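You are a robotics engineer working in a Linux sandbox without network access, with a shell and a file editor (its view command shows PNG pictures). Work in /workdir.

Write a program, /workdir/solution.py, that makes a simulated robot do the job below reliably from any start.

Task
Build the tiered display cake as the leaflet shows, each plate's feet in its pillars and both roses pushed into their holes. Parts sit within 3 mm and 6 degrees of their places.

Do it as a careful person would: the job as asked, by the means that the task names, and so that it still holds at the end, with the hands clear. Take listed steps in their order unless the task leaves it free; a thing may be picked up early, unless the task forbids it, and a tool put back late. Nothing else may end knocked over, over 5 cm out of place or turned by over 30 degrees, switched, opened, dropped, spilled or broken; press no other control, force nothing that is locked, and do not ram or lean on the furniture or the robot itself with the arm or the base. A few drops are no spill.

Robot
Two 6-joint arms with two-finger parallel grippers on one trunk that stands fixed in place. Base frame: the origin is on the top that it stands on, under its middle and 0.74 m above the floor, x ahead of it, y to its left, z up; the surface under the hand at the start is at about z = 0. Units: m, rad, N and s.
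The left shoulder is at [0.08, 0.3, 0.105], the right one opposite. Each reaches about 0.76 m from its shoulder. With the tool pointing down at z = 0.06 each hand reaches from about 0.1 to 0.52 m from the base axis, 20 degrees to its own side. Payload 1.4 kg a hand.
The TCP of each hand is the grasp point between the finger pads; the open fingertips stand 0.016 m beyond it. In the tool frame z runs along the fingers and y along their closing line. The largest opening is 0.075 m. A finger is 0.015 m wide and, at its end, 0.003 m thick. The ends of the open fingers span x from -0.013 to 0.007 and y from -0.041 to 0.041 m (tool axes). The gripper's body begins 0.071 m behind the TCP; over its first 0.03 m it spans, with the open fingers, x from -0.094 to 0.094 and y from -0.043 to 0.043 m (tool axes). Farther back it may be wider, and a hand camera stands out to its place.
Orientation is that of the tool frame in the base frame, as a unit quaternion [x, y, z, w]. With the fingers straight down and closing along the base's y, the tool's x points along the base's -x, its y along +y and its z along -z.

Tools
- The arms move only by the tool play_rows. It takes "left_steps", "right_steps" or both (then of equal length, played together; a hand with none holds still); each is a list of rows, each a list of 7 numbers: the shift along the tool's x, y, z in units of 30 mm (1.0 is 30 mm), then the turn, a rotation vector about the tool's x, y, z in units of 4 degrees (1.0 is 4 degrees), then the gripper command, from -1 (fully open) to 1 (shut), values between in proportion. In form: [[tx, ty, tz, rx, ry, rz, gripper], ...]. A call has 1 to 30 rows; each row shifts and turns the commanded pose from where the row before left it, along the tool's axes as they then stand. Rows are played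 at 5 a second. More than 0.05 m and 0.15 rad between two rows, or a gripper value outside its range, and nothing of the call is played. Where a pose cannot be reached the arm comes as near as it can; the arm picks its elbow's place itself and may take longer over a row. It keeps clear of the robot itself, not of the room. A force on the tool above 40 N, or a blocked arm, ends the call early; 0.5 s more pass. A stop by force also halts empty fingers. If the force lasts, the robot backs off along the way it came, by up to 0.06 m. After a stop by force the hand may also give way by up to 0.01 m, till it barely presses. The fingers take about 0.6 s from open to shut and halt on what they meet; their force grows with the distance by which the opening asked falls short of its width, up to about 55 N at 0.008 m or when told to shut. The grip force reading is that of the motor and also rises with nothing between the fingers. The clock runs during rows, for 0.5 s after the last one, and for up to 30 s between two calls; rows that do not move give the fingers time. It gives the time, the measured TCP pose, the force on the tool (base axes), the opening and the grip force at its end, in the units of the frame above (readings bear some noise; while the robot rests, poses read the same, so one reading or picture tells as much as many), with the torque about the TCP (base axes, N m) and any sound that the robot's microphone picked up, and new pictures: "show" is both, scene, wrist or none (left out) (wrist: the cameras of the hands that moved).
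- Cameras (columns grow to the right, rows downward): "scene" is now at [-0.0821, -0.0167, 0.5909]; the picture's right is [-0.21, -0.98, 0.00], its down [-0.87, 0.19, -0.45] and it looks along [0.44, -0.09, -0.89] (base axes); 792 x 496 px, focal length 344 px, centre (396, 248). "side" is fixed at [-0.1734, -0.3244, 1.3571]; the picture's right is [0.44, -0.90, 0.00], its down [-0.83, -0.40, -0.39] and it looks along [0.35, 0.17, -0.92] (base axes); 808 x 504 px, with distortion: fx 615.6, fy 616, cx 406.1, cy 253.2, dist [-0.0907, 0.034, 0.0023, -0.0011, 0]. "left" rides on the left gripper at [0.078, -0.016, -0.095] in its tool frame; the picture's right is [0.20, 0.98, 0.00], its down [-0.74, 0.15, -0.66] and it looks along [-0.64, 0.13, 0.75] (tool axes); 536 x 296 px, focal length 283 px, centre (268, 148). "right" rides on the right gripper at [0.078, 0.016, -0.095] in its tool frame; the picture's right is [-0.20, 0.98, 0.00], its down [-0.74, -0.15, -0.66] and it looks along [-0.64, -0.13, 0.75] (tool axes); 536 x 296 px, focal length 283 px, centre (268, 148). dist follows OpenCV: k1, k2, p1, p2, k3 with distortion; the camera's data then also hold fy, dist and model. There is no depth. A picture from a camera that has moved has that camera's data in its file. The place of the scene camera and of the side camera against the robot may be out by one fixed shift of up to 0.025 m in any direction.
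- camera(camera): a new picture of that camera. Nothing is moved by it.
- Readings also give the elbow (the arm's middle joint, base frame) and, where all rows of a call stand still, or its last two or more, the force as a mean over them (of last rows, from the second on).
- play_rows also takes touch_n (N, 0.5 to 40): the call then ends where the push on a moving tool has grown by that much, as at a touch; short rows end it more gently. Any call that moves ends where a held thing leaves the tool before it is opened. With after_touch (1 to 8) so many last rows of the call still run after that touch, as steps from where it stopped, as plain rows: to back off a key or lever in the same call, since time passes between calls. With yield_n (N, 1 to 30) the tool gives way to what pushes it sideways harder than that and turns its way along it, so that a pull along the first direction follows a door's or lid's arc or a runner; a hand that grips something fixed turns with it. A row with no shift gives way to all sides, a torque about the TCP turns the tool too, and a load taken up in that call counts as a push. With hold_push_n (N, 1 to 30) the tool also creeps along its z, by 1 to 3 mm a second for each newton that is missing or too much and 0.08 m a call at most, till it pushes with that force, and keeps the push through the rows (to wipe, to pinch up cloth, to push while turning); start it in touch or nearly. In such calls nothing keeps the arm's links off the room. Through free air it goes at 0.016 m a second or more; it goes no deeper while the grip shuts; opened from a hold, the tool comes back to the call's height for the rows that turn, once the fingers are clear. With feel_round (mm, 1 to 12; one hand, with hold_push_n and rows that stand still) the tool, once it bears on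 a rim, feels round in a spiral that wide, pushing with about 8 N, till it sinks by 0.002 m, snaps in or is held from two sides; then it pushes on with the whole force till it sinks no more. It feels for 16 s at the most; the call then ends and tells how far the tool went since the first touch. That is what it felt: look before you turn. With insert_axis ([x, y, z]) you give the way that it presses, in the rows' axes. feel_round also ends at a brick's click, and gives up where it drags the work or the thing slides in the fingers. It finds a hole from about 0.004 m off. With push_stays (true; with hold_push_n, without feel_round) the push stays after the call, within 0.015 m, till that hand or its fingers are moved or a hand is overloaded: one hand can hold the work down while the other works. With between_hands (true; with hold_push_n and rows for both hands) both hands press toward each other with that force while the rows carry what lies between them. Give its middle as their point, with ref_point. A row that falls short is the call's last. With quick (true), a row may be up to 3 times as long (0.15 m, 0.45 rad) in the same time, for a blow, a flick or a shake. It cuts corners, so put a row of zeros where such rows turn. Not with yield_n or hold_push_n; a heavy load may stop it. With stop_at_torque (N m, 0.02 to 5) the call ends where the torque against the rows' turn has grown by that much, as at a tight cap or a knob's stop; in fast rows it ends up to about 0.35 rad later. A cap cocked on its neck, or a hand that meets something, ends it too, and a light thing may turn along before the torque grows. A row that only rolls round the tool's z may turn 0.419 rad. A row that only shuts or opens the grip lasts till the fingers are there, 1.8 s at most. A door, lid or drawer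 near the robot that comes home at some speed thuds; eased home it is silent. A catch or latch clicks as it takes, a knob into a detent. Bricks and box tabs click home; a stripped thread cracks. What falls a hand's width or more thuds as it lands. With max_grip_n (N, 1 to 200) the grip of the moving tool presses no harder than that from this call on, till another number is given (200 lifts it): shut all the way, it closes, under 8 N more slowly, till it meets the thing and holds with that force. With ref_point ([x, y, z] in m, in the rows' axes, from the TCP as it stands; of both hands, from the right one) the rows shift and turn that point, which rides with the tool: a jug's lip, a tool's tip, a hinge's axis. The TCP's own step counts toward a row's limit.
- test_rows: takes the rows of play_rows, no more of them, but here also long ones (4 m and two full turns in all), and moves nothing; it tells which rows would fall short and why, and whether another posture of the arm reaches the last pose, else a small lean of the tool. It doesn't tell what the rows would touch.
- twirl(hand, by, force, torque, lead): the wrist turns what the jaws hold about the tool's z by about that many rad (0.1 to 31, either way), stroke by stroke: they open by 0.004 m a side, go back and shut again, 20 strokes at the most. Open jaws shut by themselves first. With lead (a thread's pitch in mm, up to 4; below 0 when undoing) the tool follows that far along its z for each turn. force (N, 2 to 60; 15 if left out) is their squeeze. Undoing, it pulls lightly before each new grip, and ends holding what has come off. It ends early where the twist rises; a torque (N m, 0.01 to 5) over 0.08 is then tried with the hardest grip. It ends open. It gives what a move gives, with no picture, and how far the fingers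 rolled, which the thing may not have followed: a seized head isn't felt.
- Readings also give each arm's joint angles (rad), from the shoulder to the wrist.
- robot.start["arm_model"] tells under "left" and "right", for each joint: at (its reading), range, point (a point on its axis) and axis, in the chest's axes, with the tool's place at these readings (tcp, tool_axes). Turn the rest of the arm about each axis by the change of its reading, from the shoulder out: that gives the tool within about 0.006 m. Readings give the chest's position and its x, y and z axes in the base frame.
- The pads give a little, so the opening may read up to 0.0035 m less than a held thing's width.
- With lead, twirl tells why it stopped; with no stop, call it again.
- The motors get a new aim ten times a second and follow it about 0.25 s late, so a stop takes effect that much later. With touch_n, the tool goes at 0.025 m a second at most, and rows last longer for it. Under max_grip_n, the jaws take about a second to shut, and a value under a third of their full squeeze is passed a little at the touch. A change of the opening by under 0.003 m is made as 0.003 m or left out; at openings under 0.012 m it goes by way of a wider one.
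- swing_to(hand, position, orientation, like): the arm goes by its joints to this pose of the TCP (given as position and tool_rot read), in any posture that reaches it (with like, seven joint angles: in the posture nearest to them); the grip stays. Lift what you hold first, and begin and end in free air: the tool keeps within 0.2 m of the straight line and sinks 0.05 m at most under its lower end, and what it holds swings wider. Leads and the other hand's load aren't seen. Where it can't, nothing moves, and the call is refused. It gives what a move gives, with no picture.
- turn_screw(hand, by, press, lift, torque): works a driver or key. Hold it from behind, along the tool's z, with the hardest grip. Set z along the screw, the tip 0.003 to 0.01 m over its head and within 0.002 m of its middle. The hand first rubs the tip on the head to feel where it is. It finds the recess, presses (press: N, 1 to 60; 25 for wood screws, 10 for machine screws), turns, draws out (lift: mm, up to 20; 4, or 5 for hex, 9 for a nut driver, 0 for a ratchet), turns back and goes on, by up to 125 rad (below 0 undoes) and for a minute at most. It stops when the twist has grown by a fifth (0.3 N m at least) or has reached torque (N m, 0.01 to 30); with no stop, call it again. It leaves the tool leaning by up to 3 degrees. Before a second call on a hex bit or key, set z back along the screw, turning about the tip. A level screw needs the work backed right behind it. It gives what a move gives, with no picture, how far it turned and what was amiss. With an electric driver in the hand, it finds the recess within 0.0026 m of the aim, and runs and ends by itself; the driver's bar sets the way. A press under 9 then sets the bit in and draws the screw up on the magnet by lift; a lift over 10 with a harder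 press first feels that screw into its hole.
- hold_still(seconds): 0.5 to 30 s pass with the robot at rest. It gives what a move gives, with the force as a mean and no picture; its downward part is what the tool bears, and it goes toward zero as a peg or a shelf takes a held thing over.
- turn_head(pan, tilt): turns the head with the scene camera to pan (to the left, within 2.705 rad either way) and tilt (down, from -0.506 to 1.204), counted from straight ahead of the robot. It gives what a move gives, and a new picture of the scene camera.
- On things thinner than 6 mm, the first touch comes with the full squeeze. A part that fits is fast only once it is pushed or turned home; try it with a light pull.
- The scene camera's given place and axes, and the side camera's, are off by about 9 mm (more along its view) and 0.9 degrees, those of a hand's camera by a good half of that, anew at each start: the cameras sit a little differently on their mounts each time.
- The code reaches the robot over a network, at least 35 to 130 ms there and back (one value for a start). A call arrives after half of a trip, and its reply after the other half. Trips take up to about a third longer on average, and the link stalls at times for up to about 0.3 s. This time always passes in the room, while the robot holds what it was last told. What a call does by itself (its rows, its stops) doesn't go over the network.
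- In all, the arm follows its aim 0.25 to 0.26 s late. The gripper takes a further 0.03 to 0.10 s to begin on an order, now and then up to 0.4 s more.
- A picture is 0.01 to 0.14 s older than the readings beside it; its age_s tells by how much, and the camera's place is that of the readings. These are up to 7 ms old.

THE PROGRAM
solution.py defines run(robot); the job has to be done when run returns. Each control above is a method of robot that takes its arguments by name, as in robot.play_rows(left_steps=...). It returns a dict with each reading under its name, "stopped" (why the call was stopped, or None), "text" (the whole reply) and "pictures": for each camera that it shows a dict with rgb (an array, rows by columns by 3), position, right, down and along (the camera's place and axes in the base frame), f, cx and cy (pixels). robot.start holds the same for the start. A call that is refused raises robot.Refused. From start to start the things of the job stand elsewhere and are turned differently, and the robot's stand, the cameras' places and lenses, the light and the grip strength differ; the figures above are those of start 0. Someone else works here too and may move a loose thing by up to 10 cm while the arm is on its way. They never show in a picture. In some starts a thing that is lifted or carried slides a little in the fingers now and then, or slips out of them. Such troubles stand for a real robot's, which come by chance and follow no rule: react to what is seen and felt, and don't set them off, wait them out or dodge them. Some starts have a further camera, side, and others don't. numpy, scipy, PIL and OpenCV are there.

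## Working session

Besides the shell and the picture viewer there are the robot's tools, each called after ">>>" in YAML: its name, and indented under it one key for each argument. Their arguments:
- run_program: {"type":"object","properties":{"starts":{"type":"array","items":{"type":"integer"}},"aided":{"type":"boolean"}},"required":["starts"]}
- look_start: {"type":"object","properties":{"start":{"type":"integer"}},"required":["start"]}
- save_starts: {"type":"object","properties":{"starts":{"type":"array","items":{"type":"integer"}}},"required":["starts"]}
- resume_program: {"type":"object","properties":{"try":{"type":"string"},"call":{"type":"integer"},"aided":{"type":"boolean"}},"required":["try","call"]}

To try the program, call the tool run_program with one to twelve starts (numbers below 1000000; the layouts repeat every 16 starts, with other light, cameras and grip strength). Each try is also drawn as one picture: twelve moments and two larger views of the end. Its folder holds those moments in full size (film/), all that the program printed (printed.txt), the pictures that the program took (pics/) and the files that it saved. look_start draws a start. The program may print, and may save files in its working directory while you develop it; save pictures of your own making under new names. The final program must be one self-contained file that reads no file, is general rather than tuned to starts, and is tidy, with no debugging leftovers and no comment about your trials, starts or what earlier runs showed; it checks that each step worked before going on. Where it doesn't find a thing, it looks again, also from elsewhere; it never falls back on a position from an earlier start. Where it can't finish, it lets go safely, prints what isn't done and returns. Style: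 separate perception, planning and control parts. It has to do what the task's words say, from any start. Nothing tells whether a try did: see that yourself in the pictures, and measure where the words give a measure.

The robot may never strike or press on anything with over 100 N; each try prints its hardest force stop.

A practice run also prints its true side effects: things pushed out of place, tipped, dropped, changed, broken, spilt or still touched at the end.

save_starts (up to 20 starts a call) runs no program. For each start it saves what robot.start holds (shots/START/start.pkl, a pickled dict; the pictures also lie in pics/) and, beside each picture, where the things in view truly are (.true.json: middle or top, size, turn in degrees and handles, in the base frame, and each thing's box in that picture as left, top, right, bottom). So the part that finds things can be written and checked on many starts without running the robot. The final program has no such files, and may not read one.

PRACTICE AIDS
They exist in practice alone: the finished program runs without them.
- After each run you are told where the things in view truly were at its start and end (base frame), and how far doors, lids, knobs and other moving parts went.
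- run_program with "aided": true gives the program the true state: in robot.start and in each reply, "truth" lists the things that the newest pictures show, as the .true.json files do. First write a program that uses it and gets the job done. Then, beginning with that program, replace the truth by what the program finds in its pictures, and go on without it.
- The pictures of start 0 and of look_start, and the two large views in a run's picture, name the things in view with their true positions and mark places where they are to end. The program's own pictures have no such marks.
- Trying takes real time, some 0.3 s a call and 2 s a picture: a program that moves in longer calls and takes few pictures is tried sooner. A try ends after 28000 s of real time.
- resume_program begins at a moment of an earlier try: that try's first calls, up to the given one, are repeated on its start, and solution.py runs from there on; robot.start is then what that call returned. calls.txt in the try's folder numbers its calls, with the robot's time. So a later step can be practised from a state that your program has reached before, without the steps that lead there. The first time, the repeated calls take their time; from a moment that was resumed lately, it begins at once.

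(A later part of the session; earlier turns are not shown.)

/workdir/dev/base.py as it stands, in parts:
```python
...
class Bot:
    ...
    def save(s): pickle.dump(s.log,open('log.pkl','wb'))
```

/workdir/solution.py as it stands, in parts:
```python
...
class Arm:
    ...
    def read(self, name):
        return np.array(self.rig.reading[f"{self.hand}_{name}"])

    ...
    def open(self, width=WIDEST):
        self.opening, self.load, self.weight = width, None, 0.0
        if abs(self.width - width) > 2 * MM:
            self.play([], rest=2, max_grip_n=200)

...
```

>>> run_program:
  starts: [137,138,139,140,141,149,142,144,147,154]

```text
start 137: the program ran to its end; ended at 1388 s after 684 calls; force stops 0; side effects: none; picture: runs/064_start137/film.png
truly, at the start (base frame, m): middle cake tier middle [0.29, -0.4, 0.063], turned -90.0 degrees; top cake tier middle [0.455, -0.405, 0.06], turned -90.0 degrees; tall pillar middle [0.175, 0.045, 0.032], turned 180.0 degrees; short pillar middle [0.146, 0.144, 0.009], turned -144.0 degrees; tall pillar middle [0.142, 0.318, 0.032], turned -71.0 degrees; short pillar middle [0.423, 0.197, 0.009], turned 47.0 degrees; tall pillar middle [0.13, 0.214, 0.032], turned -20.0 degrees; short pillar middle [0.415, 0.023, 0.009], turned -79.0 degrees; tall pillar middle [0.501, -0.098, 0.032], turned -47.0 degrees; short pillar middle [0.297, 0.312, 0.009], turned 115.0 degrees; pink sugar rose middle [0.41, 0.119, 0.019], turned -94.0 degrees; red sugar rose middle [0.518, -0.304, 0.019], turned 54.0 degrees; bottom cake tier middle [0.31, -0.15, 0.032], turned -90.0 degrees; leaflet middle [0.587, 0.151, 0.133], turned -96.0 degrees
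truly, at the end (base frame, m): middle cake tier middle [0.309, -0.15, 0.135], turned -90.0 degrees; top cake tier middle [0.31, -0.149, 0.22], turned -90.0 degrees; tall pillar middle [0.347, -0.187, 0.083], turned 109.0 degrees; short pillar middle [0.332, -0.172, 0.176], turned -111.0 degrees; tall pillar middle [0.273, -0.113, 0.083], turned -100.0 degrees; short pillar middle [0.331, -0.127, 0.176], turned -11.0 degrees; tall pillar middle [0.273, -0.187, 0.083], turned -88.0 degrees; short pillar middle [0.288, -0.171, 0.176], turned 159.0 degrees; tall pillar middle [0.346, -0.113, 0.083], turned 53.0 degrees; short pillar middle [0.287, -0.128, 0.176], turned -20.0 degrees; pink sugar rose middle [0.31, -0.151, 0.07], turned 4.0 degrees; red sugar rose middle [0.31, -0.15, 0.25], turned 75.0 degrees; bottom cake tier middle [0.31, -0.15, 0.032], turned -90.0 degrees; leaflet middle [0.587, 0.151, 0.133], turned -96.0 degrees

start 138: the program ran to its end; ended at 1385 s after 642 calls; force stops 0; side effects: none; picture: runs/064_start138/film.png
truly, at the start (base frame, m): middle cake tier middle [0.29, -0.3, 0.063], turned -90.0 degrees; top cake tier middle [0.455, -0.305, 0.06], turned -90.0 degrees; tall pillar middle [0.103, 0.061, 0.032], turned -42.0 degrees; short pillar middle [0.154, 0.433, 0.009], turned 15.0 degrees; tall pillar middle [0.408, 0.108, 0.011], turned -92.0 degrees; short pillar middle [0.203, 0.266, 0.009], turned 4.0 degrees; tall pillar middle [0.247, 0.08, 0.011], turned 126.0 degrees; short pillar middle [0.231, 0.144, 0.009], turned -39.0 degrees; tall pillar middle [0.398, 0.38, 0.032], turned -130.0 degrees; short pillar middle [0.316, 0.41, 0.009], turned -170.0 degrees; pink sugar rose middle [0.42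, 0.166, 0.019], turned 85.0 degrees; red sugar rose middle [0.175, 0.161, 0.019], turned 126.0 degrees; leaflet middle [0.561, 0.204, 0.133], turned -89.0 degrees; bottom cake tier middle [0.31, -0.05, 0.032], turned -90.0 degrees
truly, at the end (base frame, m): middle cake tier middle [0.31, -0.05, 0.135], turned -90.0 degrees; top cake tier middle [0.311, -0.05, 0.22], turned -90.0 degrees; tall pillar middle [0.347, -0.086, 0.083], turned 18.0 degrees; short pillar middle [0.332, -0.072, 0.176], turned -34.0 degrees; tall pillar middle [0.347, -0.013, 0.083], turned -77.0 degrees; short pillar middle [0.289, -0.072, 0.176], turned 50.0 degrees; tall pillar middle [0.273, -0.013, 0.083], turned -92.0 degrees; short pillar middle [0.288, -0.028, 0.176], turned -9.0 degrees; tall pillar middle [0.273, -0.087, 0.083], turned 157.0 degrees; short pillar middle [0.332, -0.028, 0.176], turned 2.0 degrees; pink sugar rose middle [0.31, -0.05, 0.07], turned 5.0 degrees; red sugar rose middle [0.31, -0.051, 0.25], turned 114.0 degrees; leaflet middle [0.561, 0.204, 0.133], turned -89.0 degrees; bottom cake tier middle [0.31, -0.05, 0.032], turned -90.0 degrees
tall pillar: it is no longer where it was

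start 139: the program ran to its end; ended at 1315 s after 638 calls; force stops 0; side effects: none; picture: runs/064_start139/film.png
truly, at the start (base frame, m): middle cake tier middle [0.29, -0.3, 0.063], turned -90.0 degrees; top cake tier middle [0.455, -0.305, 0.06], turned -90.0 degrees; tall pillar middle [0.424, 0.193, 0.032], turned 142.0 degrees; short pillar middle [0.479, 0.415, 0.009], turned -136.0 degrees; tall pillar middle [0.396, 0.136, 0.032], turned 122.0 degrees; short pillar middle [0.164, 0.08, 0.009], turned -171.0 degrees; tall pillar middle [0.189, 0.405, 0.032], turned -1.0 degrees; short pillar middle [0.363, 0.448, 0.009], turned 176.0 degrees; tall pillar middle [0.234, 0.269, 0.032], turned 133.0 degrees; short pillar middle [0.39, 0.265, 0.009], turned 119.0 degrees; pink sugar rose middle [0.419, 0.328, 0.019], turned -34.0 degrees; red sugar rose middle [0.134, 0.002, 0.019], turned -139.0 degrees; leaflet middle [0.582, 0.143, 0.133], turned -82.0 degrees; bottom cake tier middle [0.31, -0.05, 0.032], turned -90.0 degrees
truly, at the end (base frame, m): middle cake tier middle [0.311, -0.05, 0.135], turned -90.0 degrees; top cake tier middle [0.31, -0.05, 0.22], turned -89.0 degrees; tall pillar middle [0.347, -0.013, 0.083], turned -8.0 degrees; short pillar middle [0.333, -0.071, 0.176], turned -20.0 degrees; tall pillar middle [0.273, -0.087, 0.083], turned 92.0 degrees; short pillar middle [0.289, -0.071, 0.176], turned 164.0 degrees; tall pillar middle [0.347, -0.087, 0.083], turned 167.0 degrees; short pillar middle [0.332, -0.027, 0.176], turned -10.0 degrees; tall pillar middle [0.273, -0.013, 0.083], turned 102.0 degrees; short pillar middle [0.289, -0.028, 0.176], turned 63.0 degrees; pink sugar rose middle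 [0.31, -0.05, 0.07], turned 177.0 degrees; red sugar rose middle [0.31, -0.05, 0.25], turned -168.0 degrees; bottom cake tier middle [0.31, -0.05, 0.032], turned -90.0 degrees; leaflet middle [0.582, 0.143, 0.133], turned -82.0 degrees

start 140: the program ran to its end; ended at 1509 s after 710 calls; force stops 0; side effects: none; picture: runs/064_start140/film.png
truly, at the start (base frame, m): middle cake tier middle [0.29, -0.4, 0.063], turned -90.0 degrees; top cake tier middle [0.455, -0.405, 0.06], turned -90.0 degrees; tall pillar middle [0.177, 0.099, 0.032], turned 41.0 degrees; short pillar middle [0.413, 0.035, 0.009], turned 2.0 degrees; tall pillar middle [0.433, 0.097, 0.032], turned 116.0 degrees; short pillar middle [0.399, 0.332, 0.009], turned 68.0 degrees; tall pillar middle [0.108, 0.193, 0.032], turned 130.0 degrees; short pillar middle [0.177, 0.289, 0.009], turned -144.0 degrees; tall pillar middle [0.425, 0.224, 0.032], turned -166.0 degrees; short pillar middle [0.248, 0.34, 0.009], turned -46.0 degrees; pink sugar rose middle [0.207, 0.074, 0.019], turned -172.0 degrees; red sugar rose middle [0.412, 0.169, 0.019], turned -172.0 degrees; bottom cake tier middle [0.31, -0.15, 0.032], turned -90.0 degrees; leaflet middle [0.594, 0.126, 0.133], turned -90.0 degrees
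truly, at the end (base frame, m): middle cake tier middle [0.309, -0.151, 0.135], turned -90.0 degrees; top cake tier middle [0.31, -0.15, 0.22], turned -180.0 degrees; tall pillar middle [0.346, -0.113, 0.083], turned -23.0 degrees; short pillar middle [0.287, -0.129, 0.176], turned 55.0 degrees; tall pillar middle [0.273, -0.187, 0.083], turned -173.0 degrees; short pillar middle [0.331, -0.172, 0.176], turned -28.0 degrees; tall pillar middle [0.346, -0.187, 0.083], turned 69.0 degrees; short pillar middle [0.288, -0.173, 0.176], turned 12.0 degrees; tall pillar middle [0.273, -0.113, 0.083], turned 95.0 degrees; short pillar middle [0.331, -0.128, 0.176], turned -30.0 degrees; pink sugar rose middle [0.31, -0.15, 0.07], turned -18.0 degrees; red sugar rose middle [0.31, -0.15, 0.25], turned -144.0 degrees; bottom cake tier middle [0.31, -0.15, 0.032], turned -90.0 degrees; leaflet middle [0.594, 0.126, 0.133], turned -90.0 degrees
top tier: the right arm's move ended early: stopped in row 14 (right hand): the held thing left the tool; the commanded pose is now the measured one

start 141: the program ran to its end; ended at 1391 s after 655 calls; force stops 0; side effects: none; picture: runs/064_start141/film.png
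truly, at the start (base frame, m): middle cake tier middle [0.29, -0.4, 0.063], turned -90.0 degrees; top cake tier middle [0.455, -0.405, 0.06], turned -90.0 degrees; tall pillar middle [0.292, 0.308, 0.032], turned -88.0 degrees; short pillar middle [0.294, -0.025, 0.013], turned -137.0 degrees; tall pillar middle [0.405, 0.099, 0.032], turned -67.0 degrees; short pillar middle [0.178, 0.062, 0.009], turned 165.0 degrees; tall pillar middle [0.123, 0.162, 0.032], turned 77.0 degrees; short pillar middle [0.123, 0.094, 0.009], turned 19.0 degrees; tall pillar middle [0.116, -0.093, 0.032], turned -153.0 degrees; short pillar middle [0.153, -0.024, 0.009], turned 154.0 degrees; pink sugar rose middle [0.398, 0.187, 0.016], turned -116.0 degrees; red sugar rose middle [0.407, 0.335, 0.019], turned 42.0 degrees; bottom cake tier middle [0.31, -0.15, 0.032], turned -90.0 degrees; leaflet middle [0.568, 0.028, 0.133], turned -85.0 degrees
truly, at the end (base frame, m): middle cake tier middle [0.309, -0.15, 0.135], turned -90.0 degrees; top cake tier middle [0.311, -0.15, 0.22], turned -90.0 degrees; tall pillar middle [0.273, -0.187, 0.083], turned 143.0 degrees; short pillar middle [0.332, -0.172, 0.176], turned -91.0 degrees; tall pillar middle [0.273, -0.113, 0.083], turned -118.0 degrees; short pillar middle [0.288, -0.129, 0.176], turned -20.0 degrees; tall pillar middle [0.346, -0.113, 0.083], turned 16.0 degrees; short pillar middle [0.288, -0.172, 0.176], turned 20.0 degrees; tall pillar middle [0.346, -0.187, 0.083], turned -102.0 degrees; short pillar middle [0.331, -0.128, 0.176], turned -30.0 degrees; pink sugar rose middle [0.31, -0.15, 0.07], turned -155.0 degrees; red sugar rose middle [0.31, -0.15, 0.25], turned -17.0 degrees; bottom cake tier middle [0.31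, -0.15, 0.032], turned -90.0 degrees
pink rose: the pictures do not show how it lies in the hand

start 149: the program ran to its end; ended at 1357 s after 673 calls; force stops 0; side effects: none; picture: runs/064_start149/film.png
truly, at the start (base frame, m): middle cake tier middle [0.29, -0.5, 0.063], turned -90.0 degrees; top cake tier middle [0.455, -0.505, 0.06], turned -90.0 degrees; tall pillar middle [0.197, 0.114, 0.032], turned -85.0 degrees; short pillar middle [0.139, -0.032, 0.009], turned -143.0 degrees; tall pillar middle [0.127, 0.128, 0.032], turned -76.0 degrees; short pillar middle [0.422, -0.072, 0.009], turned 96.0 degrees; tall pillar middle [0.194, -0.085, 0.032], turned 91.0 degrees; short pillar middle [0.413, 0.014, 0.009], turned -5.0 degrees; tall pillar middle [0.451, 0.115, 0.032], turned 84.0 degrees; short pillar middle [0.244, -0.021, 0.009], turned 9.0 degrees; pink sugar rose middle [0.203, 0.239, 0.019], turned -154.0 degrees; red sugar rose middle [0.472, -0.411, 0.019], turned 115.0 degrees; bottom cake tier middle [0.31, -0.25, 0.032], turned -90.0 degrees; leaflet middle [0.589, 0.042, 0.133], turned -92.0 degrees
truly, at the end (base frame, m): middle cake tier middle [0.311, -0.251, 0.135], turned -90.0 degrees; top cake tier middle [0.311, -0.251, 0.22], turned -90.0 degrees; tall pillar middle [0.274, -0.213, 0.083], turned -85.0 degrees; short pillar middle [0.333, -0.273, 0.176], turned 130.0 degrees; tall pillar middle [0.347, -0.287, 0.083], turned -125.0 degrees; short pillar middle [0.333, -0.229, 0.176], turned 169.0 degrees; tall pillar middle [0.347, -0.213, 0.083], turned 93.0 degrees; short pillar middle [0.289, -0.273, 0.176], turned 51.0 degrees; tall pillar middle [0.274, -0.287, 0.083], turned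 133.0 degrees; short pillar middle [0.289, -0.229, 0.176], turned -122.0 degrees; pink sugar rose middle [0.31, -0.251, 0.07], turned 177.0 degrees; red sugar rose middle [0.311, -0.251, 0.25], turned 155.0 degrees; bottom cake tier middle [0.31, -0.25, 0.032], turned -90.0 degrees

start 142: the program ran to its end; ended at 1426 s after 675 calls; force stops 0; side effects: none; picture: runs/064_start142/film.png
truly, at the start (base frame, m): middle cake tier middle [0.29, -0.45, 0.063], turned -90.0 degrees; top cake tier middle [0.455, -0.455, 0.06], turned -90.0 degrees; tall pillar middle [0.406, 0.132, 0.032], turned 111.0 degrees; short pillar middle [0.392, 0.0, 0.009], turned 6.0 degrees; tall pillar middle [0.358, 0.305, 0.032], turned -71.0 degrees; short pillar middle [0.214, 0.304, 0.009], turned -42.0 degrees; tall pillar middle [0.422, 0.212, 0.032], turned 127.0 degrees; short pillar middle [0.084, -0.061, 0.009], turned -113.0 degrees; tall pillar middle [0.44, 0.05, 0.032], turned -46.0 degrees; short pillar middle [0.486, -0.156, 0.009], turned -104.0 degrees; pink sugar rose middle [0.197, 0.212, 0.019], turned -26.0 degrees; red sugar rose middle [0.482, -0.23, 0.019], turned 84.0 degrees; bottom cake tier middle [0.31, -0.2, 0.032], turned -90.0 degrees; leaflet middle [0.581, 0.108, 0.133], turned -86.0 degrees
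truly, at the end (base frame, m): middle cake tier middle [0.309, -0.199, 0.135], turned -90.0 degrees; top cake tier middle [0.311, -0.199, 0.22], turned -90.0 degrees; tall pillar middle [0.273, -0.163, 0.083], turned 40.0 degrees; short pillar middle [0.288, -0.177, 0.176], turned -7.0 degrees; tall pillar middle [0.347, -0.236, 0.083], turned -160.0 degrees; short pillar middle [0.331, -0.177, 0.176], turned -32.0 degrees; tall pillar middle [0.346, -0.163, 0.083], turned 46.0 degrees; short pillar middle [0.332, -0.221, 0.176], turned -142.0 degrees; tall pillar middle [0.273, -0.236, 0.083], turned -27.0 degrees; short pillar middle [0.288, -0.221, 0.176], turned -169.0 degrees; pink sugar rose middle [0.31, -0.2, 0.07], turned 32.0 degrees; red sugar rose middle [0.31, -0.199, 0.25], turned 34.0 degrees; bottom cake tier middle [0.31, -0.2, 0.032], turned -90.0 degrees; leaflet middle [0.581, 0.108, 0.133], turned -86.0 degrees

start 144: the program ran to its end; ended at 1308 s after 658 calls; force stops 0; side effects: none; picture: runs/064_start144/film.png
truly, at the start (base frame, m): middle cake tier middle [0.29, -0.4, 0.063], turned -90.0 degrees; top cake tier middle [0.455, -0.405, 0.06], turned -90.0 degrees; tall pillar middle [0.188, 0.064, 0.032], turned -111.0 degrees; short pillar middle [0.136, -0.097, 0.009], turned 26.0 degrees; tall pillar middle [0.113, 0.194, 0.032], turned 49.0 degrees; short pillar middle [0.217, 0.174, 0.009], turned 101.0 degrees; tall pillar middle [0.445, 0.234, 0.032], turned -107.0 degrees; short pillar middle [0.495, -0.13, 0.009], turned -177.0 degrees; tall pillar middle [0.214, 0.11, 0.032], turned 165.0 degrees; short pillar middle [0.412, 0.027, 0.009], turned 133.0 degrees; pink sugar rose middle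 [0.467, -0.037, 0.019], turned 66.0 degrees; red sugar rose middle [0.439, 0.167, 0.019], turned 26.0 degrees; bottom cake tier middle [0.31, -0.15, 0.032], turned -90.0 degrees; leaflet middle [0.606, 0.101, 0.133], turned -89.0 degrees
truly, at the end (base frame, m): middle cake tier middle [0.309, -0.149, 0.135], turned -90.0 degrees; top cake tier middle [0.31, -0.149, 0.22], turned -90.0 degrees; tall pillar middle [0.273, -0.186, 0.083], turned -151.0 degrees; short pillar middle [0.332, -0.171, 0.176], turned 169.0 degrees; tall pillar middle [0.346, -0.186, 0.083], turned -10.0 degrees; short pillar middle [0.288, -0.17, 0.176], turned 87.0 degrees; tall pillar middle [0.347, -0.113, 0.083], turned -177.0 degrees; short pillar middle [0.288, -0.126, 0.176], turned 34.0 degrees; tall pillar middle [0.273, -0.113, 0.083], turned -157.0 degrees; short pillar middle [0.332, -0.127, 0.176], turned 11.0 degrees; pink sugar rose middle [0.31, -0.151, 0.07], turned 96.0 degrees; red sugar rose middle [0.309, -0.149, 0.25], turned 25.0 degrees; bottom cake tier middle [0.31, -0.15, 0.032], turned -90.0 degrees

start 147: the program ran to its end; ended at 1461 s after 678 calls; force stops 0; side effects: none; picture: runs/064_start147/film.png
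truly, at the start (base frame, m): middle cake tier middle [0.29, -0.45, 0.063], turned -90.0 degrees; top cake tier middle [0.455, -0.455, 0.06], turned -90.0 degrees; tall pillar middle [0.125, -0.009, 0.032], turned -15.0 degrees; short pillar middle [0.358, 0.223, 0.009], turned -100.0 degrees; tall pillar middle [0.15, 0.091, 0.032], turned -163.0 degrees; short pillar middle [0.431, 0.229, 0.009], turned 91.0 degrees; tall pillar middle [0.237, 0.028, 0.032], turned 28.0 degrees; short pillar middle [0.395, 0.09, 0.009], turned 31.0 degrees; tall pillar middle [0.423, 0.16, 0.032], turned -102.0 degrees; short pillar middle [0.499, -0.285, 0.009], turned 81.0 degrees; pink sugar rose middle [0.435, 0.098, 0.019], turned -135.0 degrees; red sugar rose middle [0.201, 0.152, 0.019], turned 151.0 degrees; bottom cake tier middle [0.31, -0.2, 0.032], turned -90.0 degrees; leaflet middle [0.592, 0.063, 0.133], turned -86.0 degrees
truly, at the end (base frame, m): middle cake tier middle [0.31, -0.199, 0.135], turned -90.0 degrees; top cake tier middle [0.311, -0.199, 0.22], turned -90.0 degrees; tall pillar middle [0.347, -0.237, 0.083], turned -26.0 degrees; short pillar middle [0.289, -0.221, 0.176], turned 10.0 degrees; tall pillar middle [0.347, -0.163, 0.083], turned 148.0 degrees; short pillar middle [0.333, -0.177, 0.176], turned 58.0 degrees; tall pillar middle [0.273, -0.163, 0.083], turned 108.0 degrees; short pillar middle [0.289, -0.177, 0.176], turned -43.0 degrees; tall pillar middle [0.273, -0.236, 0.083], turned -74.0 degrees; short pillar middle [0.333, -0.221, 0.176], turned 89.0 degrees; pink sugar rose middle [0.31, -0.2, 0.07], turned -112.0 degrees; red sugar rose middle [0.311, -0.2, 0.25], turned 113.0 degrees; bottom cake tier middle [0.31, -0.2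, 0.032], turned -90.0 degrees
short pillar: it is no longer where it was

start 154: the program ran to its end; ended at 1344 s after 633 calls; force stops 0; side effects: none; picture: runs/064_start154/film.png
truly, at the start (base frame, m): middle cake tier middle [0.29, -0.3, 0.063], turned -90.0 degrees; top cake tier middle [0.455, -0.305, 0.06], turned -90.0 degrees; tall pillar middle [0.103, 0.061, 0.032], turned -42.0 degrees; short pillar middle [0.154, 0.433, 0.009], turned 15.0 degrees; tall pillar middle [0.408, 0.108, 0.011], turned -92.0 degrees; short pillar middle [0.203, 0.266, 0.009], turned 4.0 degrees; tall pillar middle [0.247, 0.08, 0.011], turned 126.0 degrees; short pillar middle [0.231, 0.144, 0.009], turned -39.0 degrees; tall pillar middle [0.398, 0.38, 0.032], turned -130.0 degrees; short pillar middle [0.316, 0.41, 0.009], turned -170.0 degrees; pink sugar rose middle [0.42, 0.166, 0.019], turned 85.0 degrees; red sugar rose middle [0.175, 0.161, 0.019], turned 126.0 degrees; leaflet middle [0.561, 0.204, 0.133], turned -89.0 degrees; bottom cake tier middle [0.31, -0.05, 0.032], turned -90.0 degrees
truly, at the end (base frame, m): middle cake tier middle [0.309, -0.05, 0.135], turned -91.0 degrees; top cake tier middle [0.31, -0.049, 0.22], turned -91.0 degrees; tall pillar middle [0.346, -0.087, 0.083], turned -2.0 degrees; short pillar middle [0.331, -0.072, 0.176], turned -17.0 degrees; tall pillar middle [0.347, -0.013, 0.083], turned -78.0 degrees; short pillar middle [0.287, -0.071, 0.176], turned 20.0 degrees; tall pillar middle [0.273, -0.013, 0.083], turned -83.0 degrees; short pillar middle [0.288, -0.028, 0.176], turned -22.0 degrees; tall pillar middle [0.273, -0.087, 0.083], turned 142.0 degrees; short pillar middle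 [0.332, -0.028, 0.176], turned 20.0 degrees; pink sugar rose middle [0.31, -0.05, 0.07], turned -17.0 degrees; red sugar rose middle [0.31, -0.05, 0.25], turned 84.0 degrees; leaflet middle [0.561, 0.204, 0.133], turned -89.0 degrees; bottom cake tier middle [0.31, -0.05, 0.032], turned -90.0 degrees
```

View /workdir/runs/064_start140/film.png

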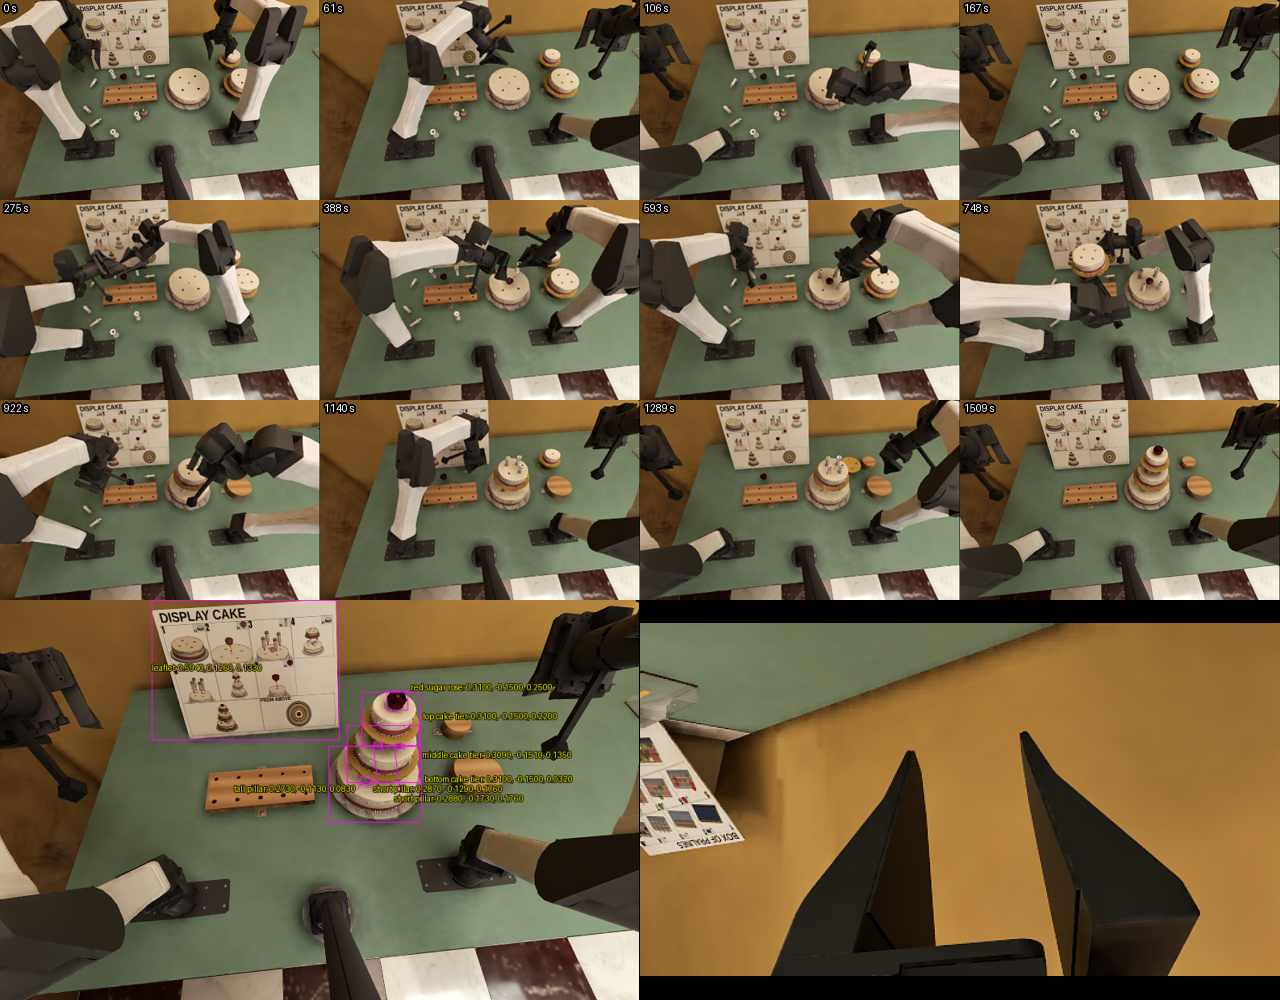

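```bash
cd /workdir && cmp solution.py dev/final_E.py && cmp solution.py runs/064_start140/solution.py && echo same; ls runs/064_start140/film; ls runs/064_start140/pics | tail -50 | tr '\n' ' '; for d in runs/064_*; do echo "$d: $(cat $d/printed.txt | tr '\n' '|')"; done
```

```text
same
00_0s.png
01_61s.png
02_106s.png
03_167s.png
04_275s.png
05_388s.png
06_593s.png
07_748s.png
08_922s.png
09_1140s.png
10_1289s.png
11_1509s.png
631_left.json 631_left.png 633_right.json 633_right.png 639_scene.json 639_scene.png 659_right.json 659_right.png 661_right.json 661_right.png 663_right.json 663_right.png 674_scene.json 674_scene.png 693_right.json 693_right.png 695_right.json 695_right.png 700_right.json 700_right.png 708_right.json 708_right.png 713_left.json 713_left.png 716_left.json 716_left.png 724_right.json 724_right.png 739_right.json 739_right.png 741_left.json 741_left.png 743_left.json 743_left.png 746_left.json 746_left.png 747_right.json 747_right.png 755_left.json 755_left.png 756_right.json 756_right.png 759_left.json 759_left.png 760_right.json 760_right.png 763_left.json 763_left.png 764_right.json 764_right.png runs/064_start137: 
runs/064_start138: tall pillar: it is no longer where it was|
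runs/064_start139: 
runs/064_start140: top tier: the right arm's move ended early: stopped in row 14 (right hand): the held thing left the tool; the commanded pose is now the measured one|
runs/064_start141: pink rose: the pictures do not show how it lies in the hand|
runs/064_start142: 
runs/064_start144: 
runs/064_start147: short pillar: it is no longer where it was|
runs/064_start149: 
runs/064_start154: 
```

```bash
cd /workdir && python3 -c "
from PIL import Image
a=Image.open('runs/064_start140/film/10_1289s.png').convert('RGB'); w,h=a.size
a=a.crop((int(w*.5),int(h*.18),int(w*.82),int(h*.6))).resize((720,592))
b=Image.open('runs/064_start140/pics/716_left.png').convert('RGB'); c=Image.open('runs/064_start140/pics/661_right.png').convert('RGB')
o=Image.new('RGB',(720+max(b.size[0],c.size[0]),max(592,b.size[1]+c.size[1]))); o.paste(a,(0,0)); o.paste(c,(720,0)); o.paste(b,(720,c.size[1])); o.save('/tmp/z.png')"
python3 -c "
import ast;ast.parse(open('/workdir/solution.py').read());print('parses')"; grep -n -i -E "start [0-9]|trial|debug|earlier run|truth|\.pkl|imwrite" solution.py | head
```

```text
parses
```

View /tmp/z.png

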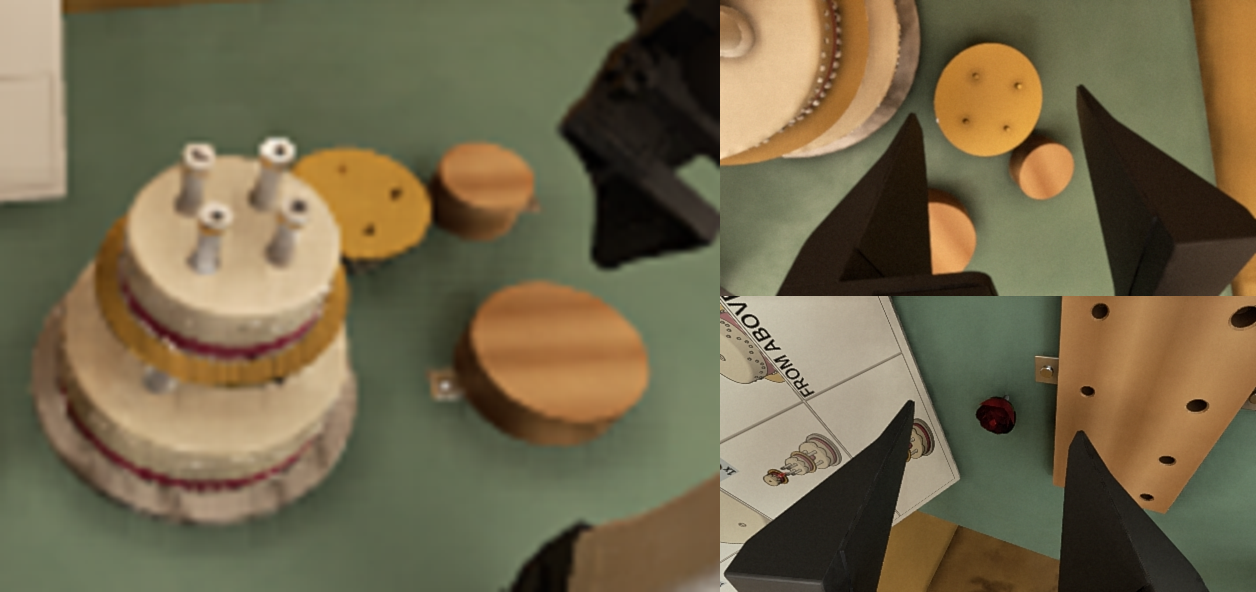

